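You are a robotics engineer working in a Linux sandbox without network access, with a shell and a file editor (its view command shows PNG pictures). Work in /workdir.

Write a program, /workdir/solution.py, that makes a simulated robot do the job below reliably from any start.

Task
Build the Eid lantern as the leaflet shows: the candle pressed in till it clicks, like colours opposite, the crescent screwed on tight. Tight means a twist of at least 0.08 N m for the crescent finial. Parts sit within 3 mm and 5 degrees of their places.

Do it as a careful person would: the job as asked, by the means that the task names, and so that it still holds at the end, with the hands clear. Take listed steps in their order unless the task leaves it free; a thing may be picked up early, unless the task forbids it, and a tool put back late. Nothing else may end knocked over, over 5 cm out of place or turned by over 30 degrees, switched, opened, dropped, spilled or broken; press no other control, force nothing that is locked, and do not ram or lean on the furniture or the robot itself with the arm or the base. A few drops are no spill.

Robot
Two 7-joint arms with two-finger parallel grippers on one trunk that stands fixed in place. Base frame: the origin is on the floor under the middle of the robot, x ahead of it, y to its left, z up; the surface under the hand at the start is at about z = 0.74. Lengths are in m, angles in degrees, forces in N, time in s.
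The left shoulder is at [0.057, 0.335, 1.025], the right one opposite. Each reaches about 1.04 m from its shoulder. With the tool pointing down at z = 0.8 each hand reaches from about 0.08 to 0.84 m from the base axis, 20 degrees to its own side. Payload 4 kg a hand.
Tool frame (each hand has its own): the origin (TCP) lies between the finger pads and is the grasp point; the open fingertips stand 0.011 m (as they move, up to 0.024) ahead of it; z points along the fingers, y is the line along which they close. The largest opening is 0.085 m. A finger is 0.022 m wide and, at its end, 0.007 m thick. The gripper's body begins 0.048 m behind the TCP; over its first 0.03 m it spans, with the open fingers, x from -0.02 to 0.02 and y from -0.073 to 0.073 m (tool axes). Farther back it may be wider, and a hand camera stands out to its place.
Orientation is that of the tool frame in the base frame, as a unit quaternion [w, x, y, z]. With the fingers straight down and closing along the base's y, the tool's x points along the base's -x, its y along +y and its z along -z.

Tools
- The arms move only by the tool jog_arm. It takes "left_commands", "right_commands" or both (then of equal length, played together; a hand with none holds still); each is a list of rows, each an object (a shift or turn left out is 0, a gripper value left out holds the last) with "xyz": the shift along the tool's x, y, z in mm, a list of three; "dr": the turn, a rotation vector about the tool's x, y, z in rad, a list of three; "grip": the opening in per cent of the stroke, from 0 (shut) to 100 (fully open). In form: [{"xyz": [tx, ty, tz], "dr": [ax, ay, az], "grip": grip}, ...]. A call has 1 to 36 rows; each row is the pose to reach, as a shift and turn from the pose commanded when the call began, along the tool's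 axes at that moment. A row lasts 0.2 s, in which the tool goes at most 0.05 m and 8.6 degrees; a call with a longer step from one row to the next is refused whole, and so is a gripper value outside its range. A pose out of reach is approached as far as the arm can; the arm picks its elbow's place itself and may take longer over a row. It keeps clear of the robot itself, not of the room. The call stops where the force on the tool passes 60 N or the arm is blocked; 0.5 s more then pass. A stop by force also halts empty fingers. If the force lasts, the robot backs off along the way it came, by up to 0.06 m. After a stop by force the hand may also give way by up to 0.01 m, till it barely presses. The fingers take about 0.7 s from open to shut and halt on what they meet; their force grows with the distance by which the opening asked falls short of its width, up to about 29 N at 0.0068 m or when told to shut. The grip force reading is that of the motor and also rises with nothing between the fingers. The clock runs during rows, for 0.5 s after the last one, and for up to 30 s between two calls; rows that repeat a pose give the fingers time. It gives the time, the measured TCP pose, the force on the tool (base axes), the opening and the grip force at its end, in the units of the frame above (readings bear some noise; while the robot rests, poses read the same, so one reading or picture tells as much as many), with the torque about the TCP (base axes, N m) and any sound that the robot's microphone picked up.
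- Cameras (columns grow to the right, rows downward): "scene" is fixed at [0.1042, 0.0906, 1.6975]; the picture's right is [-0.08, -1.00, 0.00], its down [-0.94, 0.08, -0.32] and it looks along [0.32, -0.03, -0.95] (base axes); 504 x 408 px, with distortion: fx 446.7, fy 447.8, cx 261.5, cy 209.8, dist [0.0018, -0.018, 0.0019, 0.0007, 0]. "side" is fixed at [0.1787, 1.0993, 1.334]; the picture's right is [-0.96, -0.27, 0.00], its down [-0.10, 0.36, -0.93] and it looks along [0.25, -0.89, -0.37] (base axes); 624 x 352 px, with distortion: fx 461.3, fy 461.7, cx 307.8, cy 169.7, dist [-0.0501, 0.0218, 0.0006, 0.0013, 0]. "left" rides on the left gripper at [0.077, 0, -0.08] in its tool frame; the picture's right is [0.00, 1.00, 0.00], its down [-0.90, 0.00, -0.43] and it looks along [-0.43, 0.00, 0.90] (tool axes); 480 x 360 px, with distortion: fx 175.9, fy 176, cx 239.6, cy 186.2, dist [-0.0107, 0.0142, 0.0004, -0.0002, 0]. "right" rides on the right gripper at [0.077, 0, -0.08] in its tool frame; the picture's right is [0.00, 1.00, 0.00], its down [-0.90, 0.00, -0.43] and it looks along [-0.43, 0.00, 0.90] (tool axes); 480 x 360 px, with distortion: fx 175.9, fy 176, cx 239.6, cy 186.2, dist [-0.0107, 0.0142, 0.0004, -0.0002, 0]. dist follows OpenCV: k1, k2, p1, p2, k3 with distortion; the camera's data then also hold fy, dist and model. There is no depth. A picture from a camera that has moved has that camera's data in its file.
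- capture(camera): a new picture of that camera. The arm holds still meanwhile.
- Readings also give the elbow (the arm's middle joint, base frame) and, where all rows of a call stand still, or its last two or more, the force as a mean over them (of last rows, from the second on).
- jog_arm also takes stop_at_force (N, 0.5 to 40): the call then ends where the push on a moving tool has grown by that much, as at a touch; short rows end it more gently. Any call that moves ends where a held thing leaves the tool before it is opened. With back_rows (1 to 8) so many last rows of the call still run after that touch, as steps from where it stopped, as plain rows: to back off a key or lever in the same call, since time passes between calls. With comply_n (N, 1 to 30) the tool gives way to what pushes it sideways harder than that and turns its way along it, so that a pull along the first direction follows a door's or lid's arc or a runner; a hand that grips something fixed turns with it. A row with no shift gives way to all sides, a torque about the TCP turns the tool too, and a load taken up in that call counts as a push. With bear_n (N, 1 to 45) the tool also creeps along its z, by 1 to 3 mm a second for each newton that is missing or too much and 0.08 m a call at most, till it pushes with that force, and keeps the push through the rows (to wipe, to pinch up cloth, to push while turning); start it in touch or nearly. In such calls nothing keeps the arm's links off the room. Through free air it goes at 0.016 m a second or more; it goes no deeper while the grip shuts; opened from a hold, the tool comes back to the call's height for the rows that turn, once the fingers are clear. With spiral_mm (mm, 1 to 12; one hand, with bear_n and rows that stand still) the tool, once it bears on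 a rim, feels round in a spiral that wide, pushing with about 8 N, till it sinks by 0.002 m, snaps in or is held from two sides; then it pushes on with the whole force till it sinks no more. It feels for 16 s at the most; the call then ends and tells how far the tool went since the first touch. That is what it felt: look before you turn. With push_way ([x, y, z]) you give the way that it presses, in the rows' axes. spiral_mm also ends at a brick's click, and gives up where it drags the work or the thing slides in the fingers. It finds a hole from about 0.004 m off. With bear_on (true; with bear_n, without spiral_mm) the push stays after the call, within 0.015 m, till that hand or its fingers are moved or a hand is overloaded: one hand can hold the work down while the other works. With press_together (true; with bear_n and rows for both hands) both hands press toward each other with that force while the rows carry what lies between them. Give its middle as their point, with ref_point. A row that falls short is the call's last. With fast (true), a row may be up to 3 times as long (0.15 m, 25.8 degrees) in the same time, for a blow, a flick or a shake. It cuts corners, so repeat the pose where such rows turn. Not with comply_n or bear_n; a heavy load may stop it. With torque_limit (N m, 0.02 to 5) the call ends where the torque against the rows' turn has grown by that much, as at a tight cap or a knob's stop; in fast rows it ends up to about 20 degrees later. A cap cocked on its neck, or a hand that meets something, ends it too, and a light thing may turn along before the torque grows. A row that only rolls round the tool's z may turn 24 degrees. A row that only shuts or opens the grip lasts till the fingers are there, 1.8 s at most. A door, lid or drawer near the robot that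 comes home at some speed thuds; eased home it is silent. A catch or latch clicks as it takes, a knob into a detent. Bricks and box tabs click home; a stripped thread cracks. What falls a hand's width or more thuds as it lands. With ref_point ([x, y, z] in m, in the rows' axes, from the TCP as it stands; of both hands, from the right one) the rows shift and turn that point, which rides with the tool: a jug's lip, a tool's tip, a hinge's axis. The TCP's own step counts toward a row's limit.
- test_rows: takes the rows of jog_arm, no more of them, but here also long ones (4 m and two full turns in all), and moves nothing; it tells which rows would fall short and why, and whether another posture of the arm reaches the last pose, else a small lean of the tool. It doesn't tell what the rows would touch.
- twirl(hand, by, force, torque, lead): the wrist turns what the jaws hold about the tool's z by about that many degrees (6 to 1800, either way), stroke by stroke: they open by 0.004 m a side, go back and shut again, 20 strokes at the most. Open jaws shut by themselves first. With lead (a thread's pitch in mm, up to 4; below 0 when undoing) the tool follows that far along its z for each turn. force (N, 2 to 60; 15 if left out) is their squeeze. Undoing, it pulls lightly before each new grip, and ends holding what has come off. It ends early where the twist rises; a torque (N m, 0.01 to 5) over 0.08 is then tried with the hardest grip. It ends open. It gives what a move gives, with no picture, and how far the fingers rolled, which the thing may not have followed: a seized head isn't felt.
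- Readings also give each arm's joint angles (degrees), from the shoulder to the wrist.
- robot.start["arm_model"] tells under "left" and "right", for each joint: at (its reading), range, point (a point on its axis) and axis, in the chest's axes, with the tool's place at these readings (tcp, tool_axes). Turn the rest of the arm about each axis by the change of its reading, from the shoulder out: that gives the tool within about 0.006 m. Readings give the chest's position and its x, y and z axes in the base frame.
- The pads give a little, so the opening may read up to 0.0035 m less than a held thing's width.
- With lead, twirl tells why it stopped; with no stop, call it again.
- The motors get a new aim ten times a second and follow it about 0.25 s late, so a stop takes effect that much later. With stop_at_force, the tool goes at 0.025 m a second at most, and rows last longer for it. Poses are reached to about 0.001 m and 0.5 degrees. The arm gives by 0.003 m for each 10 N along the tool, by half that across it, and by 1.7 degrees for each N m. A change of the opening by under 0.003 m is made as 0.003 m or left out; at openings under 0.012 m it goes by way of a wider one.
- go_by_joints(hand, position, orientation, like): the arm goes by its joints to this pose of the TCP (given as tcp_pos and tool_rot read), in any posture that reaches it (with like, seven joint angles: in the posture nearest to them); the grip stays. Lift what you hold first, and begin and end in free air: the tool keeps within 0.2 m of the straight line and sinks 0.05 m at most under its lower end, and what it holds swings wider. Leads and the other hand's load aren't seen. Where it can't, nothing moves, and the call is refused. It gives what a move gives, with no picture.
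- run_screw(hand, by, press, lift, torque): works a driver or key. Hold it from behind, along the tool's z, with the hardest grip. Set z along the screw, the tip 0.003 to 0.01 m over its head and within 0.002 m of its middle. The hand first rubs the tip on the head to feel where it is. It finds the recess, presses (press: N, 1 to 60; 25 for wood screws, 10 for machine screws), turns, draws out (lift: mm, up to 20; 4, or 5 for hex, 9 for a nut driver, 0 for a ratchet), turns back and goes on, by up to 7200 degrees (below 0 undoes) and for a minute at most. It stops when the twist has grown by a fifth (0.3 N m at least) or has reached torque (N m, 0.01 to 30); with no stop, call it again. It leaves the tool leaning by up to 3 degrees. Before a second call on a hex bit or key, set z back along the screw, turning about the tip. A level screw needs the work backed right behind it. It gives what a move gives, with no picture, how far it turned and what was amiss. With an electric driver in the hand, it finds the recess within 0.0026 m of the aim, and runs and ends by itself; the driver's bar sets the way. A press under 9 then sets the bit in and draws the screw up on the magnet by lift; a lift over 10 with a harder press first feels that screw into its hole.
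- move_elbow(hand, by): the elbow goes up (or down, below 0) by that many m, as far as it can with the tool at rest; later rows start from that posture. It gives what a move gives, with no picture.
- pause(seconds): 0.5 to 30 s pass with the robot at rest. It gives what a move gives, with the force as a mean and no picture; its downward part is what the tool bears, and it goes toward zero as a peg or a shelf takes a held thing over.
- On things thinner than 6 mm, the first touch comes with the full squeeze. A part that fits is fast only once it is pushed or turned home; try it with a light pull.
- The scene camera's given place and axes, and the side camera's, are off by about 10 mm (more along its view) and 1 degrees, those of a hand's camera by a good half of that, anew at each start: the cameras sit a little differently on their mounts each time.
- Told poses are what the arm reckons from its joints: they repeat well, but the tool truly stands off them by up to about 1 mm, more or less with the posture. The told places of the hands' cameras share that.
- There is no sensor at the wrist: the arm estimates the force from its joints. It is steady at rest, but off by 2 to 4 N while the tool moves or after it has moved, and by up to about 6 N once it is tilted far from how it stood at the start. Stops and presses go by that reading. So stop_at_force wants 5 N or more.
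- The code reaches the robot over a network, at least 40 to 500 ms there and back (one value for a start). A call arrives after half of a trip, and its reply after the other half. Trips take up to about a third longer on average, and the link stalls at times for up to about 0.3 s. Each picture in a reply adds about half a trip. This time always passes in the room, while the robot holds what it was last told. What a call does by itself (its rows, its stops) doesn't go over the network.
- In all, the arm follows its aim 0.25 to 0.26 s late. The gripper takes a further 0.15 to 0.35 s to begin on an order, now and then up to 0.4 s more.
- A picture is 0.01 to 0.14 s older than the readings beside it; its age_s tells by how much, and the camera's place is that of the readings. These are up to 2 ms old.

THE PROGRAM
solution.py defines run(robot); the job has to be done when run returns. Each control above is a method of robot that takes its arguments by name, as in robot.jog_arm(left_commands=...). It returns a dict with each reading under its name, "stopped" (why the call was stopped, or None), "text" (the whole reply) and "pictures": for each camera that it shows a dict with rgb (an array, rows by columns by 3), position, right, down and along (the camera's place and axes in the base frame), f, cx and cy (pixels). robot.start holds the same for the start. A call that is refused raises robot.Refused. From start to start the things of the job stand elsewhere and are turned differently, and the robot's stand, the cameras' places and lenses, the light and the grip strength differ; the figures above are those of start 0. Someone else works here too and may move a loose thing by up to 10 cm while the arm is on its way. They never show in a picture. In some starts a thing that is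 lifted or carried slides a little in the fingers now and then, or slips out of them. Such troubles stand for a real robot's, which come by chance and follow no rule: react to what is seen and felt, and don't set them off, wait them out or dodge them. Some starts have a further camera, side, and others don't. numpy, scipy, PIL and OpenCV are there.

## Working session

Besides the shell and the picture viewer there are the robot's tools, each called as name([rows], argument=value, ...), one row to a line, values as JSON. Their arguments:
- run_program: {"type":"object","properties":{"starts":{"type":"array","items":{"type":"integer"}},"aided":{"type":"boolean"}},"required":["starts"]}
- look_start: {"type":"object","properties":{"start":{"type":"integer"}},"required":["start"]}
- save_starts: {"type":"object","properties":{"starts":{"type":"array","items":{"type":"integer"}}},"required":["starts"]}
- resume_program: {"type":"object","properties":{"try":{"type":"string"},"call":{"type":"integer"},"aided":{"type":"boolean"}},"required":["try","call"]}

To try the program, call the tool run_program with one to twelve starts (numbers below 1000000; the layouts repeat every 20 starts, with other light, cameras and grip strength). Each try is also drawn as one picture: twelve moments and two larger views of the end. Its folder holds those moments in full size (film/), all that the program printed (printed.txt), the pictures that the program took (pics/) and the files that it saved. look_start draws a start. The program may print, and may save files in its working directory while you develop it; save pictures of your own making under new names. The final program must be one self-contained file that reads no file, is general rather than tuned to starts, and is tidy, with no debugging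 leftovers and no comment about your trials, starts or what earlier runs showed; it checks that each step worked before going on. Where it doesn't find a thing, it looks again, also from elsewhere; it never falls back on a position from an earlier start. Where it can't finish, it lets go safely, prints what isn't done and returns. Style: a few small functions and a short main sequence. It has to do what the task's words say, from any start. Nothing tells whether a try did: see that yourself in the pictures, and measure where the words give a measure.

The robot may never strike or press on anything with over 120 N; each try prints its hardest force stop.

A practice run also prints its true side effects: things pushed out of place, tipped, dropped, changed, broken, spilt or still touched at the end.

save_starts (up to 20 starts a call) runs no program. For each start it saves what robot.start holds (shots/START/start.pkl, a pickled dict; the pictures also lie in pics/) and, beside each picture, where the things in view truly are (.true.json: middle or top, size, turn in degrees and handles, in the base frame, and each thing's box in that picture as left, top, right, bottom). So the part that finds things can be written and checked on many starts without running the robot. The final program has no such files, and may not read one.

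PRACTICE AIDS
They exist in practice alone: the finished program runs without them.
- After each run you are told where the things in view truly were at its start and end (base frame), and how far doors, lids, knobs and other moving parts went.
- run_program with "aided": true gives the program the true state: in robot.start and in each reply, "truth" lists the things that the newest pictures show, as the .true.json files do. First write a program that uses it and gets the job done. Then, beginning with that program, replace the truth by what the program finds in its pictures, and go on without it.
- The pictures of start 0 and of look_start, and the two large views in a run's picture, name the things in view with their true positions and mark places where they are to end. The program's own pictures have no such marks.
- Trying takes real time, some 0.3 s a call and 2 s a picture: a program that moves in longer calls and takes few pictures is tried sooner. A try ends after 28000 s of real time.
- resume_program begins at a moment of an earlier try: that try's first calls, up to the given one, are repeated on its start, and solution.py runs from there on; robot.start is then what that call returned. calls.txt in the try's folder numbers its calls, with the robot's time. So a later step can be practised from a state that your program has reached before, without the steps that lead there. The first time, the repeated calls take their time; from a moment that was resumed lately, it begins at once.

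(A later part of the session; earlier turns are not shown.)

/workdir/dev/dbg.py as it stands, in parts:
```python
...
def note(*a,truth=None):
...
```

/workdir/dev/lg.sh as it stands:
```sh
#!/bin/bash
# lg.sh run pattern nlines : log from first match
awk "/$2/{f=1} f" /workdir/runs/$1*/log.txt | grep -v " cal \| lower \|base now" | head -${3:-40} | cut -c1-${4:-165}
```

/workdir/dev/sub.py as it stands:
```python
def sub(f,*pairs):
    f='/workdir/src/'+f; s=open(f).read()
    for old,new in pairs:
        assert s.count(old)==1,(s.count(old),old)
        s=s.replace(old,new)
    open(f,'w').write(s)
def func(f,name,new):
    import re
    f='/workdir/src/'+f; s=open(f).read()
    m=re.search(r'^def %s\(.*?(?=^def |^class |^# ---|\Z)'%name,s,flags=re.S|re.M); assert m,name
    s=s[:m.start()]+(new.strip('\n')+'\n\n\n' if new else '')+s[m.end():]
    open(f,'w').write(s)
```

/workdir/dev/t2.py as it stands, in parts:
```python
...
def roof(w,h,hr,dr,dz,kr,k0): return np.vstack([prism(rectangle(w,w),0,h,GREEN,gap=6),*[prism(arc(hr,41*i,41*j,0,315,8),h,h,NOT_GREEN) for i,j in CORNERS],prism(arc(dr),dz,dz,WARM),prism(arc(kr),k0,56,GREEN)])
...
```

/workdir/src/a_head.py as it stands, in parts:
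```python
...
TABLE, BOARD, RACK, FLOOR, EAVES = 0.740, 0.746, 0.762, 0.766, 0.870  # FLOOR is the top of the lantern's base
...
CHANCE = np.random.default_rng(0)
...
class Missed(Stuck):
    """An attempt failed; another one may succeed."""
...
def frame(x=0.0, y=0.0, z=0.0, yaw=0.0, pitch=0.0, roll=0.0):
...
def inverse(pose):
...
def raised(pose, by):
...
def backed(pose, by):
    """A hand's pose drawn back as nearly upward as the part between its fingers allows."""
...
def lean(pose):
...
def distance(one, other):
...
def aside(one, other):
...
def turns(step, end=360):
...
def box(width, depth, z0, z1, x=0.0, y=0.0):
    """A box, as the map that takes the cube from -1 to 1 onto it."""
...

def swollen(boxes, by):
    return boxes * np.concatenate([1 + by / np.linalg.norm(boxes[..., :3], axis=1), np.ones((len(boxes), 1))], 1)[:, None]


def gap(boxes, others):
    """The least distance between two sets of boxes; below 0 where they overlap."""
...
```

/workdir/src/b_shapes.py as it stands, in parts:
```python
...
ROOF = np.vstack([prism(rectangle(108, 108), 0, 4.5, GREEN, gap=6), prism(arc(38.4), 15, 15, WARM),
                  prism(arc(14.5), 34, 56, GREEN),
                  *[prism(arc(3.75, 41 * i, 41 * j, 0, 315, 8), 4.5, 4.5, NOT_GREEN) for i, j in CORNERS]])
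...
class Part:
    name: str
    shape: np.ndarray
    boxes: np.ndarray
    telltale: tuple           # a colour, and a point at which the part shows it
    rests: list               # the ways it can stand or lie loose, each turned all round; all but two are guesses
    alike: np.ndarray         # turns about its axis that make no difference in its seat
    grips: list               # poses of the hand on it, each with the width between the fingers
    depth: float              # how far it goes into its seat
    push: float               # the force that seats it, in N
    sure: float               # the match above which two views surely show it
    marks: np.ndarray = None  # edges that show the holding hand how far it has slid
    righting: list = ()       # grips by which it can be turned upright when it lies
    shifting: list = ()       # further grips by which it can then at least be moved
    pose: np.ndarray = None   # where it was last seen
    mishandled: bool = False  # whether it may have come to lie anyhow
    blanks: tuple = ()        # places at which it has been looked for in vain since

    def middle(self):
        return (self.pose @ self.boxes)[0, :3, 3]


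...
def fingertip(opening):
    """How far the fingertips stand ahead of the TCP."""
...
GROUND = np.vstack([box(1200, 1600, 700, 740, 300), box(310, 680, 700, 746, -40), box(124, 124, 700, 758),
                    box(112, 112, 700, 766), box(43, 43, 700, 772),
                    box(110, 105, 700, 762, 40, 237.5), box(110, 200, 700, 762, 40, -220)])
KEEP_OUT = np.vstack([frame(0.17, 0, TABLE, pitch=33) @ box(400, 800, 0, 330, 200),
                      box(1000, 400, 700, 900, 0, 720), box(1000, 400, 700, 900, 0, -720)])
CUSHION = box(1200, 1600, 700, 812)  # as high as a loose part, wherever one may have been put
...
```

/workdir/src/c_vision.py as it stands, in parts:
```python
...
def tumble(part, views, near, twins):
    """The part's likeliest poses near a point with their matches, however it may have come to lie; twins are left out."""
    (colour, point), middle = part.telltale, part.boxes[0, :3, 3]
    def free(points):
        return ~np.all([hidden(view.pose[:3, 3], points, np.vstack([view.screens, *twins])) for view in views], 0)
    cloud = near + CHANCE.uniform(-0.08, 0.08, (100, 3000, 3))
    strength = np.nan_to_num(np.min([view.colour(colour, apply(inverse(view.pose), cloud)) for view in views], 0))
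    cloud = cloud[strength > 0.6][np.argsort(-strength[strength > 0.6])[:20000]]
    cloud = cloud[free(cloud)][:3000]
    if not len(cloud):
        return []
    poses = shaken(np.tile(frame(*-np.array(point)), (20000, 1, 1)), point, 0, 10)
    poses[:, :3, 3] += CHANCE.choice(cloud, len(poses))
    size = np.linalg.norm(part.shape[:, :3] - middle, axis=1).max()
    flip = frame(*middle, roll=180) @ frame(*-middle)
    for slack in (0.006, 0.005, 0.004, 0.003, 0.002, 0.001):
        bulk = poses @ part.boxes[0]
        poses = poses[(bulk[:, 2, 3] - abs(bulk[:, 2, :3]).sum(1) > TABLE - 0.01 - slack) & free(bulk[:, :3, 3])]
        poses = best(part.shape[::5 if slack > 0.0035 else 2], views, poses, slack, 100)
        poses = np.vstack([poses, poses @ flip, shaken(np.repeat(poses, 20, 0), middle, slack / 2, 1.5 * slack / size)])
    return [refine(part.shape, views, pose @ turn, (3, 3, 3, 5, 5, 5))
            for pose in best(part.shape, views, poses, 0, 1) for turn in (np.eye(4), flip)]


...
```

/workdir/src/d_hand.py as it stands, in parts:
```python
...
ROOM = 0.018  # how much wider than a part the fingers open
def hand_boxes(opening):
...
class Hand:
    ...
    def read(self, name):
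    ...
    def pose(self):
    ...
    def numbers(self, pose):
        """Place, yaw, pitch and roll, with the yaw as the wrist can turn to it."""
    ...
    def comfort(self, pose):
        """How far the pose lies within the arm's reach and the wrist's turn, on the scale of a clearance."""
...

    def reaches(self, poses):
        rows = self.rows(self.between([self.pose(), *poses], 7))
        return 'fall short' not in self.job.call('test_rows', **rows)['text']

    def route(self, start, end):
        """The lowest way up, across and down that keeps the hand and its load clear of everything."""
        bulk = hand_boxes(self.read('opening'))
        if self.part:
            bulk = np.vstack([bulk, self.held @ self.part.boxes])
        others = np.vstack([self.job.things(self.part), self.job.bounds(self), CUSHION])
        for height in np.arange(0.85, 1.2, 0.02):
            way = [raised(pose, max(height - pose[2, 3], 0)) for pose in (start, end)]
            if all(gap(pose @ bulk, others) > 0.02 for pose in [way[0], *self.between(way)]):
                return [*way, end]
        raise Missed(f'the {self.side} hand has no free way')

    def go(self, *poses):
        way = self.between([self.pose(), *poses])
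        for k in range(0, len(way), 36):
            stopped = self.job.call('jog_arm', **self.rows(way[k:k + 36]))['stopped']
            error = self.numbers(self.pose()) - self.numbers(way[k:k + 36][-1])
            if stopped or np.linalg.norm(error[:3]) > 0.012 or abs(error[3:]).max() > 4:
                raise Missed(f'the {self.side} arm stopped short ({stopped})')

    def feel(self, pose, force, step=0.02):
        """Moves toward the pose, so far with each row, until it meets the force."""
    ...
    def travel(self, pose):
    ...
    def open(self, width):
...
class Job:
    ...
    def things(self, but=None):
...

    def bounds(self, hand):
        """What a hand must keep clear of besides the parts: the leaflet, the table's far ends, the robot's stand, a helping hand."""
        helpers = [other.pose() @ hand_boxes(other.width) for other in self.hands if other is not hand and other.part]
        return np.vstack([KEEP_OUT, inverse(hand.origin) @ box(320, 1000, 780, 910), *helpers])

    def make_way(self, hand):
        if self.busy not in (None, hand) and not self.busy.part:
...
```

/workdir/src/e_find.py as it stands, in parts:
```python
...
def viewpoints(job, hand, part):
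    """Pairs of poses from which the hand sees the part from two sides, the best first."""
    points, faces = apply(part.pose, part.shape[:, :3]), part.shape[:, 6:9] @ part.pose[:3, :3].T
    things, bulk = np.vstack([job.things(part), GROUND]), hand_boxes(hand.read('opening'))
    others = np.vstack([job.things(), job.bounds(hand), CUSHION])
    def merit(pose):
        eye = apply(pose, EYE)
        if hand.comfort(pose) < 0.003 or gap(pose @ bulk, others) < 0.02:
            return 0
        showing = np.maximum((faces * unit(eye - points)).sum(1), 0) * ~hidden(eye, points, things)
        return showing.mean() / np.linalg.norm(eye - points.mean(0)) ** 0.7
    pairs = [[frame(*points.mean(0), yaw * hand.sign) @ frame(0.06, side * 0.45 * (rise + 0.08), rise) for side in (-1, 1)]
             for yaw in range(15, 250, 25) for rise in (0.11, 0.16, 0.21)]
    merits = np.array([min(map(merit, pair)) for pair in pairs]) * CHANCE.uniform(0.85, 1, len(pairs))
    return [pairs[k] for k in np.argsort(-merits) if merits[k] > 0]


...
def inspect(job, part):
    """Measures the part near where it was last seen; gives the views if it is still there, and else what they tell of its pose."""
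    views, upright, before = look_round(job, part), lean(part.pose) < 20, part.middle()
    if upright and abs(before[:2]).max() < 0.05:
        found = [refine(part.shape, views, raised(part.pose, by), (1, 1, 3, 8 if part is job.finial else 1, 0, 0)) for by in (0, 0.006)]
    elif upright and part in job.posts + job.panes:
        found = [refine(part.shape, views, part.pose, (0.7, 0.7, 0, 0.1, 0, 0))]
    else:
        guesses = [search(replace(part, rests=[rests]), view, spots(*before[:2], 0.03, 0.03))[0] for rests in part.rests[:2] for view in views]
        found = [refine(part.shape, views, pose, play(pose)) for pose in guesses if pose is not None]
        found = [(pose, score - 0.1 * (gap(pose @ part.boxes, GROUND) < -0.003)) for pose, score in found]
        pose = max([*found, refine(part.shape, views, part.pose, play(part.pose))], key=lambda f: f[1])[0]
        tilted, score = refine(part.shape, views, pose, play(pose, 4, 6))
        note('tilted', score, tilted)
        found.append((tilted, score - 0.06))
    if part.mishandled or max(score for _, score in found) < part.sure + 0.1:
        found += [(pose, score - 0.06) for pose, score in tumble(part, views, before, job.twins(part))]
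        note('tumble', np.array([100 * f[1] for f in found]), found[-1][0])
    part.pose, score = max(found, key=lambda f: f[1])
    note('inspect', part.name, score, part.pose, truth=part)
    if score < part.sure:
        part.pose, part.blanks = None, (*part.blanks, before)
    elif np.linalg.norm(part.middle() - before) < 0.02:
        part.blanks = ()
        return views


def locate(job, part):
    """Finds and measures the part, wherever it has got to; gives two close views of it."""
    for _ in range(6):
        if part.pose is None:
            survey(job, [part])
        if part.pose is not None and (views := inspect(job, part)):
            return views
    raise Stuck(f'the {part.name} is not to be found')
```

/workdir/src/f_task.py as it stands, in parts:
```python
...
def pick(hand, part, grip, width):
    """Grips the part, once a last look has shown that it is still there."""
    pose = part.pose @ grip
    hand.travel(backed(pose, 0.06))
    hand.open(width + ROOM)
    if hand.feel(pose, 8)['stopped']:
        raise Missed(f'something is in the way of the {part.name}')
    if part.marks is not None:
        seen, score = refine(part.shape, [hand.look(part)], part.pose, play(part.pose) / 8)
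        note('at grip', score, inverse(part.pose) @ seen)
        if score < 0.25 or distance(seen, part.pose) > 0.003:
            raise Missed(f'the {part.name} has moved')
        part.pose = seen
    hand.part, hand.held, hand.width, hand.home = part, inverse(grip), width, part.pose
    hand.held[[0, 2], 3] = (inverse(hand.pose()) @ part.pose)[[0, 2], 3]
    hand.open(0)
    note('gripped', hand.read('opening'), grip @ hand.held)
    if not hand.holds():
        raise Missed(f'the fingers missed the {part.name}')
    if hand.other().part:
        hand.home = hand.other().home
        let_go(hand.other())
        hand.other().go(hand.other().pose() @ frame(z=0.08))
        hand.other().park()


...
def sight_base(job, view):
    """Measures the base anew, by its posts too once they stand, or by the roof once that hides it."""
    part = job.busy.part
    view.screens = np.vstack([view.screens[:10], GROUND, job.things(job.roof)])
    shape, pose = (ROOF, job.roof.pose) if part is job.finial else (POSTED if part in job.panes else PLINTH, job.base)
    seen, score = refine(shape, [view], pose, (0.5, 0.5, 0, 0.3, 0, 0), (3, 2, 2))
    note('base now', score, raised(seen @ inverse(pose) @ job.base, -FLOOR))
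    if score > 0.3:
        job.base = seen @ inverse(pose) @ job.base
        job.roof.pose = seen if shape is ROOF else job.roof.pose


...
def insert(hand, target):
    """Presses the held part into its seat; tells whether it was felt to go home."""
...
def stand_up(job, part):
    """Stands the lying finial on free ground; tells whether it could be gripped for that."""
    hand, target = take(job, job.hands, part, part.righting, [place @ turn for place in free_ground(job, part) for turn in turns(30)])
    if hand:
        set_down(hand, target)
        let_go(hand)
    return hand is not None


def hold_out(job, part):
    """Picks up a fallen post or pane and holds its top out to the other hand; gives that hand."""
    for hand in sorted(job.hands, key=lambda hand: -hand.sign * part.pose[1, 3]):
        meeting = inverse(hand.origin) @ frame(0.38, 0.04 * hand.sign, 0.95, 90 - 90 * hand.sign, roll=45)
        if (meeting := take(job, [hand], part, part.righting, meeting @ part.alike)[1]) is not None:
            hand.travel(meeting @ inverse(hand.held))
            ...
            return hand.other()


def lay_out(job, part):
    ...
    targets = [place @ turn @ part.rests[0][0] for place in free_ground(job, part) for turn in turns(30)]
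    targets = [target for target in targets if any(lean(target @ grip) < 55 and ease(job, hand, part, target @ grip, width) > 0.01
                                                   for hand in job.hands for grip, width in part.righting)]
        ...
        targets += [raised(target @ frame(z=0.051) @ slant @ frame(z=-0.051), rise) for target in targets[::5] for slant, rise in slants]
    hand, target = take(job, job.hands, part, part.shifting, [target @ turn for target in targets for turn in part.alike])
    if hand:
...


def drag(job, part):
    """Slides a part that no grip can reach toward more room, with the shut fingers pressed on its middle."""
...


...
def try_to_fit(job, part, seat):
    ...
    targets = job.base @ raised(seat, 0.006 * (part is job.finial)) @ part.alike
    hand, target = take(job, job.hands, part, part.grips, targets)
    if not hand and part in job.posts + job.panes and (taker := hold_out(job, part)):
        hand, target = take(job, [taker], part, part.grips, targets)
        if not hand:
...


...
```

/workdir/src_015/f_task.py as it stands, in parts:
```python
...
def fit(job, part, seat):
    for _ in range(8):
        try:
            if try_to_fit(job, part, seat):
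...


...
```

```bash
cd /workdir; F='tilted\|tumble\|survey\| hold\|held out\|pins\|practice\|gripped'; for s in 3 17; do echo == $s; dev/lg.sh 027_start$s DROPPED 400 150 | grep -v "$F" | head -52; done
```

```text
== 3
 247 #40 DROPPED red pane [3.9 -168.6 1010.1 -89.8 1.9 0.8] 
 248 #40 TRY call 144 red pane 
 252 #42 inspect red pane 0.531 [4.0 -153.4 766.3 -89.7 36.1 0.1]  TRUE [4.0 -183.0 807.0] y-89.0 t36
 252 #42 plan red pane right 8.15 0.003 [4.1 -209.0 842.6 -89.7 36.1 0.1] [40.8 -0.2 860.5 -90.0 0.0 0.0] 
 276 #44 PUSH AGAIN 
 278 #45 PUSH AGAIN 
 280 #46 PUSH AGAIN 
 282 #46 TRY call 166 red pane 
 286 #48 inspect red pane 0.478 [41.6 -1.2 765.8 -90.1 0.0 0.0]  TRUE [42.0 -1.0 817.0] y-90.0 t0
 286 #48 FITTED red pane 
 286 #48 TRY call 171 red pane 
 293 #50 inspect red pane 0.637 [74.2 -269.9 746.0 90.0 0.0 0.0]  TRUE [75.0 -270.0 797.0] y-90.0 t0
 293 #50 plan red pane right 15 0.003 [74.2 -269.9 840.5 -90.0 0.0 0.0] [-41.0 -0.0 860.5 -90.0 0.0 0.0] 
 304 #50 DROPPED red pane [72.3 -271.3 1009.5 -90.1 1.1 1.0] 
 306 #50 TRY call 185 red pane 
 310 #52 inspect red pane 0.609 [71.4 -271.0 746.0 90.1 0.0 0.0]  TRUE [73.0 -271.0 797.0] y-90.0 t2
 310 #52 plan red pane right 15 0.003 [71.4 -271.0 840.5 -89.9 0.0 0.0] [-41.0 -0.0 860.5 -90.0 0.0 0.0] 
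 322 #52 MISS the right arm stopped short (stopped in row 11 (right hand): the held thing left the tool; the commanded pose is now the measured one) 
 323 #52 TRY call 197 red pane 
 328 #54 inspect red pane 0.539 [53.5 -225.1 764.1 177.7 -0.6 -90.2]  TRUE [74.0 -170.0 797.0] y-90.0 t0
 335 #56 inspect red pane 0.619 [53.2 -225.0 763.5 -1.9 0.0 90.0]  TRUE [74.0 -170.0 797.0] y-90.0 t0
 335 #56 drag 19.8 [20.8 -118.2 0.0 0.0 0.0 0.0] 
 335 #56 plan red pane right 1.96 0 [51.5 -275.9 789.5 180.0 0.0 0.0] [72.4 -394.1 789.5 180.0 0.0 0.0] 
 347 #56 touch [0.1 -0.1 -1.1 -0.0 -0.1 0.1] [0.7 -0.2 1.1] 
 354 #56 dragged [-0.7 -2.6 -26.1 -0.0 0.1 -0.5] None [-1.5 5.7 7.0] 
 355 #56 TRY call 214 red pane 
 360 #58 inspect red pane 0.537 [59.9 -277.3 781.4 179.6 0.6 -114.0]  TRUE [4.0 -290.0 807.0] y-91.0 t29
 366 #60 inspect red pane 0.523 [59.8 -277.4 781.3 180.0 0.2 -113.4]  TRUE [4.0 -290.0 807.0] y-91.0 t29
 366 #60 plan red pane right 2.53 0.072 [59.8 -323.7 775.0 90.1 -23.4 -0.2] [-136.1 -75.3 990.5 -90.1 45.0 0.0] 
 374 #60 MISS something is in the way of the red pane 
 374 #60 TRY call 228 red pane 
 383 #62 inspect red pane 0.453 [59.3 -278.4 783.1 -179.5 -0.6 -114.9]  TRUE [2.0 -291.0 807.0] y-89.0 t30
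 383 #62 plan red pane right 2.62 0.072 [59.7 -324.5 775.5 90.2 -24.9 0.6] [-136.1 -75.3 990.5 -90.1 45.0 0.0] 
 396 #62 MISS something is in the way of the red pane 
 396 #62 TRY call 237 red pane 
 405 #64 inspect red pane 0.454 [59.9 -278.3 783.3 -179.8 -1.4 -114.7]  TRUE [2.0 -291.0 807.0] y-89.0 t30
 405 #64 plan red pane right 2.43 0.072 [59.8 -324.4 776.0 -90.5 24.7 -1.5] [-136.1 -75.3 990.5 89.9 -45.0 0.0] 
 414 #64 MISS something is in the way of the red pane 
 414 #64 TRY call 247 red pane 
 419 #66 inspect red pane 0.442 [59.9 -278.3 782.6 0.4 1.1 114.6]  TRUE [3.0 -292.0 807.0] y-90.0 t31
 419 #66 plan red pane right 2.45 0.072 [60.0 -324.5 775.4 89.9 -24.6 1.2] [-136.1 -75.3 990.5 -90.1 45.0 0.0] 
 432 #66 MISS something is in the way of the red pane 
 432 #66 TRY call 256 red pane 
 442 #68 inspect red pane 0.44 [59.6 -278.4 783.0 0.4 0.5 115.0]  TRUE [2.0 -292.0 807.0] y-89.0 t31
 442 #68 plan red pane right 2.56 0.072 [59.8 -324.5 775.4 90.1 -25.0 0.6] [-136.1 -75.3 990.5 -90.1 45.0 0.0] 
 455 #68 MISS something is in the way of the red pane 
 455 #68 TRY call 266 red pane 
 463 #70 inspect red pane 0.504 [59.6 -278.3 781.6 0.1 -0.0 114.3]  TRUE [3.0 -292.0 807.0] y-89.0 t31
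 463 #70 plan red pane right 2.57 0.072 [59.7 -324.5 774.6 90.1 -24.3 -0.0] [-136.1 -75.3 990.5 -90.1 45.0 0.0] 
 476 #70 MISS something is in the way of the red pane 
 476 #70 TRY call 275 red pane 
 484 #72 inspect red pane 0.498 [59.6 -278.2 781.9 0.2 0.1 114.2]  TRUE [2.0 -293.0 807.0] y-89.0 t32
== 17
 287 #41 DROPPED red pane [1.4 -169.8 1010.7 -89.8 2.2 -5.6] 
 288 #41 TRY call 144 red pane 
 294 #43 inspect red pane 0.167 [15.1 -31.1 814.1 -86.4 -69.4 170.9]  TRUE [10.0 -78.0 796.0] y-87.0 t69
 369 #52 inspect red pane 0.496 [5.2 -126.5 779.4 -86.4 -69.9 -9.1]  TRUE [10.0 -78.0 796.0] y-87.0 t69
 378 #52 plan red pane left 9.58 0.003 [10.3 -98.1 827.1 85.6 10.1 3.1] [-130.8 -17.7 799.4 -172.2 20.7 -49.1] 
 407 #53 TRY call 185 red pane 
 416 #55 inspect red pane 0.66 [-97.2 9.5 747.5 -70.7 0.0 90.0]  TRUE [-146.0 -7.0 747.0] y-71.0 t90
 428 #57 inspect red pane 0.684 [-97.2 9.2 747.5 -70.8 0.0 90.0]  TRUE [-146.0 -7.0 747.0] y-71.0 t90
 428 #57 plan red pane left 15 0.072 [-116.1 2.6 760.1 19.2 0.0 0.0] [-37.3 -22.6 972.7 90.1 45.0 -0.0] 
 447 #58 MISS the right hand cannot take the red pane over 
 462 #59 TRY call 208 red pane 
 469 #61 inspect red pane 0.672 [-97.2 8.3 747.5 -71.2 0.0 90.0]  TRUE [-146.0 -8.0 747.0] y-71.0 t90
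 469 #61 plan red pane left 15 0.072 [-116.2 1.9 760.1 18.8 0.0 0.0] [-37.3 -22.6 972.7 90.1 45.0 -0.0] 
 488 #62 MISS the right hand cannot take the red pane over 
 502 #63 TRY call 226 red pane 
 509 #65 inspect red pane 0.646 [-98.4 8.0 747.5 -71.8 0.0 90.0]  TRUE [-147.0 -7.0 747.0] y-71.0 t90
 509 #65 plan red pane left 15 0.072 [-117.4 1.8 760.1 18.2 0.0 0.0] [-37.3 -22.6 972.7 90.1 45.0 -0.0] 
 527 #66 MISS the right hand cannot take the red pane over 
 542 #67 TRY call 244 red pane 
 548 #69 inspect red pane 0.675 [-98.5 7.0 747.5 -72.5 0.0 90.0]  TRUE [-148.0 -8.0 747.0] y-72.0 t90
 548 #69 plan red pane left 15 0.072 [-131.8 -3.5 760.1 17.5 0.0 0.0] [-37.3 -33.2 983.4 90.1 45.0 -0.0] 
 566 #70 MISS the right hand cannot take the red pane over 
 580 #71 TRY call 262 red pane 
 587 #73 inspect red pane 0.68 [-98.6 7.1 747.5 -73.0 0.0 90.0]  TRUE [-148.0 -7.0 747.0] y-73.0 t90
 587 #73 plan red pane left 15 0.072 [-132.1 -3.1 760.1 17.0 0.0 0.0] [-37.3 -33.2 983.4 90.1 45.0 -0.0] 
 605 #74 MISS the right hand cannot take the red pane over 
 620 #75 TRY call 280 red pane 
 626 #77 inspect red pane 0.679 [-98.1 6.9 747.5 -73.5 0.0 90.0]  TRUE [-147.0 -7.0 747.0] y-73.0 t90
 626 #77 plan red pane left 15 0.072 [-131.6 -3.1 760.1 16.5 0.0 0.0] [-37.3 -33.2 983.4 90.1 45.0 -0.0] 
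 645 #78 MISS the right hand cannot take the red pane over 
 660 #79 TRY call 298 red pane 
 666 #81 inspect red pane 0.683 [-98.3 6.1 747.5 -74.3 0.0 90.0]  TRUE [-148.0 -7.0 747.0] y-74.0 t90
 666 #81 plan red pane left 15 0.072 [-132.0 -3.4 760.1 15.7 0.0 0.0] [-37.3 -33.2 983.4 90.1 45.0 -0.0] 
 684 #82 MISS the right hand cannot take the red pane over 
 699 #83 TRY call 316 red pane 
 705 #85 inspect red pane 0.685 [-97.8 5.1 747.5 -74.6 -0.0 90.0]  TRUE [-147.0 -8.0 747.0] y-74.0 t90
 705 #85 plan red pane left 15 0.072 [-131.5 -4.2 760.1 15.4 0.0 0.0] [-37.3 -33.2 983.4 90.1 45.0 -0.0] 
 723 #86 MISS the right hand cannot take the red pane over 
```

```bash
cd /workdir; F='tilted\|tumble\|survey\| hold\|held out\|practice\|gripped\|TRY'; for s in 5; do echo == $s; dev/lg.sh 027_start$s DROPPED 400 150 | grep -v "$F" | head -70; done; grep "base now" runs/027_start5/log.txt | cut -c1-100 | tail -8
```

```text
== 5
 269 #40 DROPPED red pane [0.7 -166.9 1009.9 -89.9 2.2 -0.2] 
 275 #42 inspect red pane 0.162 [-1.9 -87.7 764.3 90.9 -6.0 9.9]  TRUE [-1.0 -75.0 801.0] y-90.0 t86
 347 #51 inspect red pane 0.509 [-0.3 -125.9 797.8 91.2 86.0 0.1]  TRUE [-1.0 -75.0 801.0] y-90.0 t86
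 347 #51 plan red pane right 15 0.003 [-0.8 -97.7 838.3 -88.9 4.0 -0.0] [-153.7 -153.6 801.7 -150.0 0.0 -45.0] 
 382 #54 inspect red pane 0.658 [-190.6 -151.5 747.5 118.9 0.0 90.0]  TRUE [-146.0 -128.0 747.0] y-61.0 t90
 390 #56 inspect red pane 0.667 [-190.4 -151.6 747.5 118.8 0.0 90.0]  TRUE [-146.0 -128.0 747.0] y-61.0 t90
 390 #56 plan red pane right 15 0.072 [-172.9 -141.9 760.1 -151.2 0.0 0.0] [-137.4 58.3 973.8 -90.2 45.0 0.0] 
 408 #57 plan red pane left 11.5 0.003 [-134.6 118.9 1013.3 179.5 -0.1 44.7] [40.8 0.1 860.5 89.6 0.0 0.0] 
 449 #60 inspect red pane 0.458 [40.5 0.2 765.9 89.3 0.0 0.0]  TRUE [40.0 1.0 817.0] y-90.0 t0
 449 #60 pins [73.7 75.3] 
 449 #60 FITTED red pane 
 461 #62 inspect red pane 0.607 [73.1 -270.8 746.0 90.0 0.0 0.0]  TRUE [75.0 -270.0 797.0] y-90.0 t0
 461 #62 plan red pane right 15 0.003 [73.1 -270.8 840.5 -90.0 0.0 0.0] [-41.7 -0.0 860.5 -89.9 0.0 0.0] 
 474 #62 DROPPED red pane [74.7 -271.0 1010.1 -89.8 0.2 -1.8] 
 479 #64 inspect red pane 0.595 [74.9 -271.0 746.0 89.7 0.0 0.0]  TRUE [76.0 -270.0 797.0] y-90.0 t1
 479 #64 plan red pane right 15 0.003 [74.9 -271.0 840.5 -90.3 0.0 0.0] [-41.7 -0.0 860.5 -89.9 0.0 0.0] 
 510 #67 inspect red pane 0.472 [-41.3 -0.2 766.6 90.1 0.0 0.0]  TRUE [-41.0 -1.0 817.0] y-90.0 t0
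 510 #67 pins [76.4 75.7] 
 510 #67 FITTED red pane 
 518 #69 inspect blue pane 0.614 [74.1 -170.6 746.0 90.5 0.0 0.0]  TRUE [75.0 -170.0 797.0] y-90.0 t0
 518 #69 plan blue pane right 15 0.003 [74.1 -170.6 840.5 -89.5 0.0 0.0] [-0.2 41.3 860.5 -179.9 0.0 0.0] 
 530 #69 DROPPED blue pane [73.3 -173.0 1010.0 -89.3 0.1 3.4] 
 536 #71 inspect blue pane 0.607 [74.4 -173.1 763.4 89.9 0.2 -89.6]  TRUE [23.0 -172.0 763.0] y-90.0 t90
 542 #73 inspect blue pane 0.69 [74.3 -172.9 763.5 -90.1 0.0 90.0]  TRUE [23.0 -172.0 763.0] y-90.0 t90
 542 #73 plan blue pane right 7.55 0.072 [54.3 -172.8 776.1 -0.1 0.0 -0.0] [-137.4 58.3 973.8 -90.2 45.0 0.0] 
 562 #74 plan blue pane left 8.07 0.003 [-136.9 121.8 1014.9 179.7 -0.2 44.8] [-0.2 41.3 860.5 -179.9 0.0 0.0] 
 599 #77 inspect blue pane 0.389 [-1.2 40.2 766.3 179.8 0.0 0.0]  TRUE [-2.0 40.0 817.0] y-180.0 t0
 599 #77 pins [75.3 73.2] 
 599 #77 FITTED blue pane 
 612 #79 inspect blue pane 0.614 [3.1 -270.2 746.0 90.0 0.0 0.0]  TRUE [4.0 -270.0 797.0] y-90.0 t0
 612 #79 plan blue pane right 15 0.003 [3.1 -270.2 840.5 -90.0 0.0 0.0] [-1.5 -41.4 860.5 -179.9 0.0 0.0] 
 625 #79 DROPPED blue pane [2.7 -269.9 1010.0 -89.8 1.5 -1.1] 
 631 #81 inspect blue pane 0.358 [-33.8 -123.6 756.9 1.6 -16.9 88.3]  TRUE [-32.0 -174.0 758.0] y-179.0 t90
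 639 #83 inspect blue pane 0.563 [-31.8 -224.0 757.7 0.9 -16.5 -89.8]  TRUE [-32.0 -174.0 758.0] y-179.0 t90
 639 #83 drag 59.4 [-80.0 0.0 0.0 0.0 0.0 0.0] 
 639 #83 plan blue pane right 15 0 [-32.6 -173.0 783.8 180.0 0.0 0.0] [-112.6 -173.0 783.8 180.0 0.0 0.0] 
 656 #83 touch [-0.2 0.2 3.6 0.2 0.1 0.1] [-1.0 0.1 1.0] 
 660 #83 dragged [-2.1 -0.6 -13.4 0.2 0.3 0.1] None [1.1 -0.3 5.4] 
 670 #85 inspect blue pane 0.579 [-34.3 -223.9 759.3 0.0 -17.9 -90.5]  TRUE [-33.0 -174.0 758.0] y-179.0 t90
 677 #87 inspect blue pane 0.571 [-32.8 -224.2 757.8 -179.1 14.8 90.3]  TRUE [-33.0 -174.0 758.0] y-179.0 t90
 677 #87 plan blue pane right 0.0846 0.072 [-36.3 -204.2 769.9 -89.2 -0.3 14.8] [-137.4 58.3 973.8 -90.2 45.0 0.0] 
 692 #87 MISS the fingers missed the blue pane 
 698 #87 MISS the right arm stopped short (None) 
 702 #89 inspect blue pane 0.264 [-115.2 -189.4 744.7 -178.0 2.1 89.1]  TRUE [-116.0 -138.0 747.0] y-178.0 t90
 712 #91 inspect blue pane 0.706 [-114.8 -188.5 747.5 -178.0 0.0 90.0]  TRUE [-116.0 -138.0 747.0] y-178.0 t90
 712 #91 plan blue pane right 15 0.072 [-115.5 -168.5 760.1 -88.0 0.0 0.0] [-137.4 58.3 973.8 -90.2 45.0 0.0] 
 728 #92 plan blue pane left 6.91 0.003 [-135.8 121.1 1012.2 179.4 0.0 45.3] [-1.5 -41.4 860.5 -179.9 0.0 0.0] 
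 774 #95 inspect blue pane 0.344 [-6.2 -42.1 766.0 179.2 0.0 0.0]  TRUE [-6.0 -42.0 817.0] y-180.0 t0
 774 #95 pins [-15.0 -30.1] 
 774 #95 plan blue pane right 12.5 0.003 [-6.2 -42.1 860.5 179.2 0.0 0.0] [-5.9 -41.6 860.5 179.5 0.0 0.0] 
 805 #98 inspect blue pane 0.319 [-6.0 -42.0 766.2 179.3 0.0 0.0]  TRUE [-5.0 -41.0 817.0] y180.0 t0
 805 #98 pins [-17.3 -31.7] 
 805 #98 plan blue pane right 12.7 0.003 [-6.0 -42.0 860.7 179.3 0.0 0.0] [-6.0 -42.2 860.5 179.4 0.0 0.0] 
 835 #101 inspect blue pane 0.341 [-6.5 -41.9 766.3 179.3 0.0 0.0]  TRUE [-6.0 -42.0 817.0] y179.0 t0
 835 #101 pins [-16.8 -34.2] 
 835 #101 plan blue pane right 12.2 0.003 [-6.5 -41.9 860.8 179.3 0.0 0.0] [-5.8 -42.3 860.5 179.5 0.0 0.0] 
 858 #103 PUSH AGAIN 
 860 #104 PUSH AGAIN 
 862 #105 PUSH AGAIN 
 868 #107 inspect blue pane 0.341 [-5.3 -42.4 765.8 178.9 0.0 0.0]  TRUE [-5.0 -42.0 817.0] y180.0 t0
 868 #107 pins [-13.1 -30.9] 
 868 #107 plan blue pane right 12.9 0.003 [-5.3 -42.4 860.3 178.9 0.0 0.0] [-5.8 -42.2 860.5 179.4 0.0 0.0] 
 881 #107 MISS the right arm stopped short (stopped in row 4 (right hand): the held thing left the tool; the commanded pose is now the measured one) 
 887 #109 inspect blue pane 0.328 [-5.8 -41.6 766.3 178.7 0.0 0.0]  TRUE [-5.0 -41.0 817.0] y179.0 t0
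 887 #109 pins [-17.5 -37.3] 
 887 #109 plan blue pane right 12.8 0.003 [-5.8 -41.6 860.8 178.7 0.0 0.0] [-5.8 -42.2 860.5 179.4 0.0 0.0] 
 432 #58 base now 0.423 [-0.7 0.0 0.0 0.1 0.0 0.0] 
 493 #65 base now 0.544 [-0.1 0.3 0.0 0.1 0.0 0.0] 
 582 #75 base now 0.374 [-1.6 -0.4 0.0 0.1 0.0 0.0] 
 749 #93 base now 0.422 [-5.6 -0.6 0.0 -0.5 0.0 0.0] 
 788 #96 base now 0.483 [-5.6 -1.2 0.0 -0.6 0.0 0.0] 
 817 #99 base now 0.486 [-5.4 -1.3 0.0 -0.5 0.0 0.0] 
 847 #102 base now 0.484 [-5.4 -1.2 0.0 -0.6 0.0 0.0] 
 900 #110 base now 0.476 [-5.4 -1.0 0.0 -0.7 0.0 0.0] 
```

```bash
cd /workdir; F='tilted\|tumble\|survey\| hold\|held out\|practice\|gripped\|TRY\|pins'; for s in 10; do echo == $s; dev/lg.sh 027_start$s DROPPED 400 150 | grep -v "$F" | grep -v "inspect.* t0$" | head -50; done
```

```text
== 10
 292 #41 DROPPED red pane [3.4 -164.1 1009.8 -89.7 2.7 -3.3] 
 298 #43 inspect red pane 0.176 [-1.1 -86.3 763.9 90.0 -6.2 -8.3]  TRUE [-1.0 -75.0 801.0] y-91.0 t85
 373 #52 inspect red pane 0.531 [-1.2 -125.5 796.8 -89.3 -85.2 -0.8]  TRUE [-1.0 -75.0 801.0] y-91.0 t85
 373 #52 plan red pane right 15 0.003 [-1.1 -97.9 837.8 -90.1 4.8 -0.1] [-113.7 -153.6 801.7 -150.0 0.0 -45.0] 
 411 #55 inspect red pane 0.673 [-148.5 -156.3 747.5 121.8 0.0 90.0]  TRUE [-105.0 -130.0 747.0] y-58.0 t90
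 422 #57 inspect red pane 0.67 [-148.6 -156.5 747.5 122.0 0.0 90.0]  TRUE [-105.0 -130.0 747.0] y-58.0 t90
 422 #57 plan red pane right 15 0.072 [-118.9 -138.0 760.1 -148.0 0.0 0.0] [-36.6 -131.9 983.8 -90.0 45.0 0.0] 
 440 #58 plan red pane left 11 0.003 [-36.5 -79.3 1011.7 179.8 0.0 45.2] [41.3 0.5 860.5 90.0 0.0 0.0] 
 483 #61 FITTED red pane 
 495 #63 plan red pane right 15 0.003 [74.1 -269.9 840.5 -89.3 0.0 0.0] [-41.0 0.6 860.5 -90.0 0.0 0.0] 
 509 #63 DROPPED red pane [78.5 -268.2 1010.0 -89.4 -0.1 0.1] 
 516 #65 inspect red pane 0.605 [83.4 -270.3 765.1 -88.2 0.8 -104.1]  TRUE [133.0 -268.0 754.0] y-88.0 t104
 526 #67 inspect red pane 0.607 [83.9 -270.4 766.7 -87.9 0.4 -105.6]  TRUE [133.0 -268.0 754.0] y-88.0 t104
 526 #67 plan red pane right 2.48 0.072 [106.6 -269.6 773.5 2.2 15.6 0.4] [-36.6 -142.5 973.2 90.0 -45.0 0.0] 
 526 #67 plan red pane right 2.48 0.072 [121.0 -269.0 769.5 2.2 15.6 0.4] [-36.6 -131.9 983.8 90.0 -45.0 0.0] 
 526 #67 plan red pane right 2.48 0.072 [120.1 -269.0 766.1 2.2 15.6 0.4] [-36.6 -129.4 981.3 90.0 -45.0 0.0] 
 526 #67 plan red pane right 2.48 0.072 [130.6 -268.6 766.8 2.2 15.6 0.4] [-36.6 -124.8 990.8 90.0 -45.0 0.0] 
 526 #67 plan red pane right 2.48 0.072 [129.7 -268.6 763.4 2.2 15.6 0.4] [-36.6 -122.3 988.4 90.0 -45.0 0.0] 
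 526 #67 plan red pane right 15 0.072 [130.0 -268.6 765.7 -177.9 9.4 -0.4] [-150.0 -116.4 797.1 -90.0 -20.0 0.0] 
 566 #70 inspect red pane 0.681 [-146.8 -163.7 747.5 -175.2 0.0 90.0]  TRUE [-151.0 -113.0 747.0] y5.0 t90
 577 #72 inspect red pane 0.675 [-146.8 -163.9 747.5 -175.4 0.0 90.0]  TRUE [-151.0 -113.0 747.0] y5.0 t90
 577 #72 plan red pane right 15 0.072 [-148.4 -144.0 760.1 -85.4 0.0 0.0] [-36.6 -142.5 973.2 -90.0 45.0 0.0] 
 594 #73 plan red pane left 11.3 0.003 [-36.5 -78.9 1011.3 179.9 -0.0 45.8] [-41.0 0.6 860.5 90.0 0.0 0.0] 
 635 #76 FITTED red pane 
 648 #78 plan blue pane right 15 0.003 [74.6 -170.1 840.5 -90.0 0.0 0.0] [-0.3 41.5 860.5 -179.9 0.0 0.0] 
 663 #78 DROPPED blue pane [72.1 -168.1 1009.3 -90.0 1.5 -0.4] 
 670 #80 inspect blue pane -0.0315 [74.6 -170.0 746.0 90.0 0.0 0.0]  TRUE [68.0 -62.0 782.0] y-178.0 t90
 756 #89 inspect blue pane 0.412 [68.6 -112.5 782.5 152.3 89.8 61.7]  TRUE [68.0 -62.0 782.0] y-178.0 t90
 764 #89 plan blue pane left 12.3 0.003 [68.4 -81.6 821.0 90.6 -0.1 0.2] [-122.8 -140.0 801.7 90.0 0.0 45.0] 
 800 #92 inspect blue pane 0.673 [-137.1 -172.3 747.5 -179.3 0.0 90.0]  TRUE [-138.0 -122.0 747.0] y1.0 t90
 815 #94 inspect blue pane 0.665 [-137.3 -172.3 747.5 -179.3 0.0 90.0]  TRUE [-138.0 -122.0 747.0] y1.0 t90
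 815 #94 plan blue pane right 15 0.072 [-137.6 -152.3 760.1 -89.3 0.0 0.0] [-36.6 -142.5 973.2 -90.0 45.0 0.0] 
 834 #95 plan blue pane left 15 0.003 [-36.6 -79.2 1013.4 179.6 0.3 44.8] [-0.3 41.5 860.5 -179.9 0.0 0.0] 
 874 #98 FITTED blue pane 
 888 #100 plan blue pane right 15 0.003 [4.7 -269.9 840.5 -90.0 0.0 0.0] [-0.0 -40.6 860.5 -179.9 0.0 0.0] 
 903 #100 DROPPED blue pane [1.0 -267.5 1010.2 -90.2 0.2 0.8] 
 910 #102 inspect blue pane 0.623 [7.9 -268.0 772.4 -90.0 0.4 -96.6]  TRUE [57.0 -268.0 763.0] y-90.0 t90
 919 #104 inspect blue pane 0.672 [5.4 -268.0 763.5 90.0 0.0 90.0]  TRUE [57.0 -268.0 763.0] y-90.0 t90
 919 #104 plan blue pane right 15 0.072 [25.4 -268.0 776.1 -180.0 0.0 0.0] [-36.6 -142.5 973.2 -90.0 45.0 0.0] 
 941 #105 plan blue pane left 10.8 0.003 [-36.2 -78.4 1013.1 179.8 -0.2 46.1] [-0.0 -40.6 860.5 -179.9 0.0 0.0] 
 989 #108 FITTED blue pane 
```

```bash
cd /workdir; python3 - <<'E'
import sys; sys.path.insert(0,'dev')
from sub import *
sub('a_head.py',("def swollen(",'''def bottom(boxes):
    return boxes[..., 2, 3] - abs(boxes[..., 2, :3]).sum(-1)


def swollen('''))
sub('c_vision.py',("(bulk[:, 2, 3] - abs(bulk[:, 2, :3]).sum(1) > TABLE","(bottom(bulk) > TABLE"))
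sub('b_shapes.py',("    blanks: tuple = ()        # places at which it has been looked for in vain since\n",
"    blanks: tuple = ()        # places at which it has been looked for in vain since\n    snags: tuple = ()         # places at which a grip on it has failed\n"))
sub('d_hand.py',("""        others = np.vstack([self.job.things(self.part), self.job.bounds(self), CUSHION])
""","""        others = np.vstack([self.job.things(self.part), self.bounds(), *self.helper(), CUSHION])
"""),
('''    def bounds(self, hand):
        """What a hand must keep clear of besides the parts: the leaflet, the table's far ends, the robot's stand, a helping hand."""
        helpers = [other.pose() @ hand_boxes(other.width) for other in self.hands if other is not hand and other.part]
        return np.vstack([KEEP_OUT, inverse(hand.origin) @ box(320, 1000, 780, 910), *helpers])

''',''),
("    def reaches(self",'''    def bounds(self):
        """What the hand must keep clear of besides the parts: the leaflet, the table's far ends, the robot's stand."""
        return np.vstack([KEEP_OUT, inverse(self.origin) @ box(320, 1000, 780, 910)])

    def helper(self):
        """The bulk of the other hand, if that is holding a part out."""
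        return [self.other().pose() @ hand_boxes(self.other().width)] if self.other().part else []

    def reaches(self'''),
("""            if stopped or np.linalg.norm(error[:3]) > 0.012 or abs(error[3:]).max() > 4:
""","""            if stopped or np.linalg.norm(error[:3]) > 0.012 or abs(error[3:]).max() > 4:
                note('short', error * [1000, 1000, 1000, 1, 1, 1], way[k:k + 36][-1], self.read('joint angles'))
"""))
sub('e_find.py',("job.bounds(hand), CUSHION","hand.bounds(), CUSHION"),
("""    if score < part.sure:
        part.pose, part.blanks = None, (*part.blanks, before)
    elif np.linalg.norm(part.middle() - before) < 0.02:
        part.blanks = ()
        return views
""","""    moved = np.linalg.norm(part.middle() - before) > 0.02
    if score < part.sure:
        part.pose = part.pose if moved and score > 0.1 and not part.blanks else None
        part.blanks += (before,)
    elif not moved:
        part.blanks = ()
        return views
"""),("for _ in range(6):\n        if part.pose is None","for _ in range(8):\n        if part.pose is None"))
func('f_task.py','ease','''
def ease(hand, part, pose, opening, *obstacles):
    """The room that the hand has at a pose and behind it, counting in the arm's reach; below 0 if it has none."""
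    way = np.array([backed(pose, by) for by in (0, 0.03, 0.06, 0.1)])
    room = min(hand.comfort(way[0]), hand.comfort(way[2]), 0.015)
    if room > 0:
        bulk = way[:, None] @ hand_boxes(opening)
        room = min(room, 5 * gap(bulk[0], GROUND), gap(bulk, np.vstack([hand.job.things(part), hand.bounds(), *obstacles])))
    return room
''')
func('f_task.py','plans','''
def plans(hands, part, holds, targets):
    """Hands, grips and targets with which the part can be moved, the roomiest first."""
    def effort(hand, pose):
        return 1e-4 * min(lean(pose), 25) + 1e-5 * abs(hand.numbers(pose)[3] - 130 * hand.sign) - 0.004 * hand.sign * pose[1, 3]
    holds = [(grip, width) for grip, width in holds if lean(part.pose @ grip) < 55
             and all(distance(part.pose @ grip, snag) > 0.01 for snag in part.snags[-3:])]
    found = []
    for hand in hands:
        picks = [(ease(hand, part, part.pose @ grip, width + ROOM, *hand.helper()), effort(hand, part.pose @ grip), grip, width)
                 for grip, width in holds]
        for room, cost, grip, width in sorted(picks, key=lambda pick: pick[1] - pick[0])[:6]:
            for target in targets if room > 0 else []:
                least = min(room, ease(hand, part, target @ grip, width + ROOM)) if lean(target @ grip) < 75 else 0
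                if least > 0:
                    found.append((cost + effort(hand, target @ grip) - least, least, hand, grip, width, target))
    return [plan[1:] for plan in sorted(found, key=lambda plan: plan[0])]
''')
func('f_task.py','choose','')
func('f_task.py','take','''
def take(hands, part, holds, targets):
    """Picks the part up in a way that can bring it to one of the targets; gives the hand and that target."""
    for room, hand, grip, width, target in plans(hands, part, holds, targets)[:12]:
        hand.job.make_way(hand)
        start, end = part.pose @ grip, target @ grip
        clear = max(start[2, 3] + 0.06, end[2, 3] + part.depth + 0.025)
        way = [*hand.route(hand.pose(), backed(start, 0.06)), start]
        if not hand.other().part:
            way += [raised(start, clear - start[2, 3]), raised(end, clear - end[2, 3]), end]
        if hand.reaches(way):
            note('plan', part.name, hand.side, room * 1000, width, start, end)
            pick(hand, part, grip, width)
            return hand, target
    return None, None
''')
func('f_task.py','drag','''
def ways_out(job, part):
    """Level directions and lengths by which the part can slide to more room, the best first."""
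    bulk, walls = part.pose @ part.boxes, np.vstack([job.things(part), KEEP_OUT, GROUND[2:]])
    others = np.vstack([walls, GROUND[:2]])
    tightest, found = min(gap(bulk, others), 0) - 0.002, []
    for way in turns(20)[:, :3, 0]:
        lengths = list(itertools.takewhile(lambda by: gap(frame(*by * way) @ bulk, others) > tightest, np.arange(0.01, 0.11, 0.01)))
        merits = [min(gap(frame(*by * way) @ bulk, walls), 0.06) + 0.02 * by for by in lengths]
        if len(lengths) > 1:
            found.append((max(merits) + CHANCE.uniform(0, 0.02), way, max(lengths[np.argmax(merits)], 0.02)))
    return [way[1:] for way in sorted(found, key=lambda way: -way[0])]


def strokes(part, way, length):
    """Rows of poses in which the shut fingers skim the ground and push the part's middle this way."""
    bulk, fingers = part.pose @ part.boxes, hand_boxes(0)
    behind = part.middle() - way * (abs(way @ bulk[0, :3, :3]).sum() + 0.018)
    for (pitch, roll), level, yaw in itertools.product([(0, 0), (0, 20), (0, -20), (-20, 0), (20, 0)], (TABLE, BOARD, RACK, FLOOR), range(0, 360, 30)):
        start = frame(*behind, yaw + np.degrees(np.arctan2(way[1], way[0])), pitch, roll) @ frame(z=fingertip(0))
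        start = raised(start, level + 0.0008 - bottom(start @ fingers).min())
        stroke = np.array([frame(*by * way) @ start for by in np.linspace(0, length + 0.018, 6)])
        if gap(stroke[:, None] @ fingers[[0, 3]], bulk) < -0.001 and gap(stroke[:, None] @ fingers[[0, 3]], GROUND) > 0:
            yield stroke


def shove(job, part):
    """Pushes a part that no grip can reach toward more room."""
    for way, length in ways_out(job, part):
        for stroke, hand in itertools.product(strokes(part, way, length), sorted(job.hands, key=lambda hand: -hand.sign * part.middle()[1])):
            if all(ease(hand, part, pose, 0) > 0.003 for pose in stroke):
                job.make_way(hand)
                if hand.reaches([*hand.route(hand.pose(), backed(stroke[0], 0.06)), *stroke[::5]]):
                    note('shove', hand.side, way, length, stroke[0])
                    hand.open(0)
                    hand.travel(backed(stroke[0], 0.06))
                    hand.feel(stroke[0], 6)
                    hand.feel(frame(*(stroke[-1] - stroke[0])[:3, 3]) @ hand.pose(), 8)
                    note('shoved', inverse(stroke[-1]) @ hand.pose(), hand.read('contact_force'))
                    hand.go(frame(*-0.003 * way) @ backed(hand.pose(), 0.03))
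                    part.pose = frame(*length * way) @ part.pose
                    return
    raise Missed(f'there is no way to move the {part.name}')
''')
sub('f_task.py',("            drag(job, part)","            shove(job, part)"),
("take(job, job.hands, part, part.righting","take(job.hands, part, part.righting"),
("take(job, [hand], part","take([hand], part"),
("take(job, job.hands, part, part.shifting","take(job.hands, part, part.shifting"),
("take(job, job.hands, part, part.grips","take(job.hands, part, part.grips"),
("take(job, [taker], part","take([taker], part"),
("ease(job, hand, part, target @ grip, width) > 0.01","ease(hand, part, target @ grip, width + ROOM) > 0.01"),
("""        raise Missed(f'something is in the way of the {part.name}')
""","""        part.snags += (pose,)
        raise Missed(f'something is in the way of the {part.name}')
"""),
("""        raise Missed(f'the fingers missed the {part.name}')
""","""        part.snags += (pose,)
        raise Missed(f'the fingers missed the {part.name}')
"""),
("""        job.base = seen @ inverse(pose) @ job.base
        job.roof.pose = seen if shape is ROOF else job.roof.pose
""","""        shift = seen @ inverse(pose)
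        job.base = shift @ job.base
        for other in job.parts:
            if other is not part and other.pose is not None:
                other.pose = shift @ other.pose
"""),
)
E
cat > dev/x_cfg.py <<'E'
DROP=dict(names=(),stop='roof',p=1.0,far=0.4); SEED=0
STATE='/workdir/runs/027_start5/s%03d.pkl'; STEPS=1
E
grep TRY runs/027_start5/log.txt | sed -n 14,24p;  grep "TRY" runs/027_start3/log.txt | sed -n 8,13p
```

```text
 531 #69 TRY call 274 blue pane 
 595 #75 TRY call 306 blue pane 
 599 #77 TRY call 311 blue pane 
 626 #79 TRY call 326 blue pane 
 662 #83 TRY call 343 blue pane 
 694 #87 TRY call 359 blue pane 
 698 #87 TRY call 361 blue pane 
 763 #93 TRY call 393 blue pane 
 800 #96 TRY call 411 blue pane 
 830 #99 TRY call 428 blue pane 
 864 #105 TRY call 450 blue pane 
 282 #46 TRY call 166 red pane 
 286 #48 TRY call 171 red pane 
 306 #50 TRY call 185 red pane 
 323 #52 TRY call 197 red pane 
 355 #56 TRY call 214 red pane 
 374 #60 TRY call 228 red pane 
```

```bash
cd /workdir; python3 - <<'E'
import sys; sys.path.insert(0,'dev')
from sub import *
sub('f_task.py',("            if other is not part and other.pose is not None:","            if other is not part and other.pose is not None and aside(other.pose, job.base) < 0.065:"))
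E
cat > dev/res.sh <<'E'
#!/bin/bash
# res.sh run call [steps] [drop names]
cat > /workdir/dev/x_cfg.py <<F
DROP=dict(names=($4),stop='none',p=1.0,far=0.4); SEED=${5:-0}
STATE='$(ls -d /workdir/runs/$1)/s$(printf %03d $2).pkl'; STEPS=${3:-1}
F
cd /workdir; python3 dev/mk.py dev/x_drop.py dev/x_resume.py dev/x_cfg.py
E
chmod +x dev/res.sh; sed -n 325,328p runs/027_start5/calls.txt; dev/res.sh 027_start5 326
```

```text
325 624.6 s jog_arm
326 626.0 s jog_arm
327 626.4 s test_rows
328 628.3 s jog_arm
1225 lines
```

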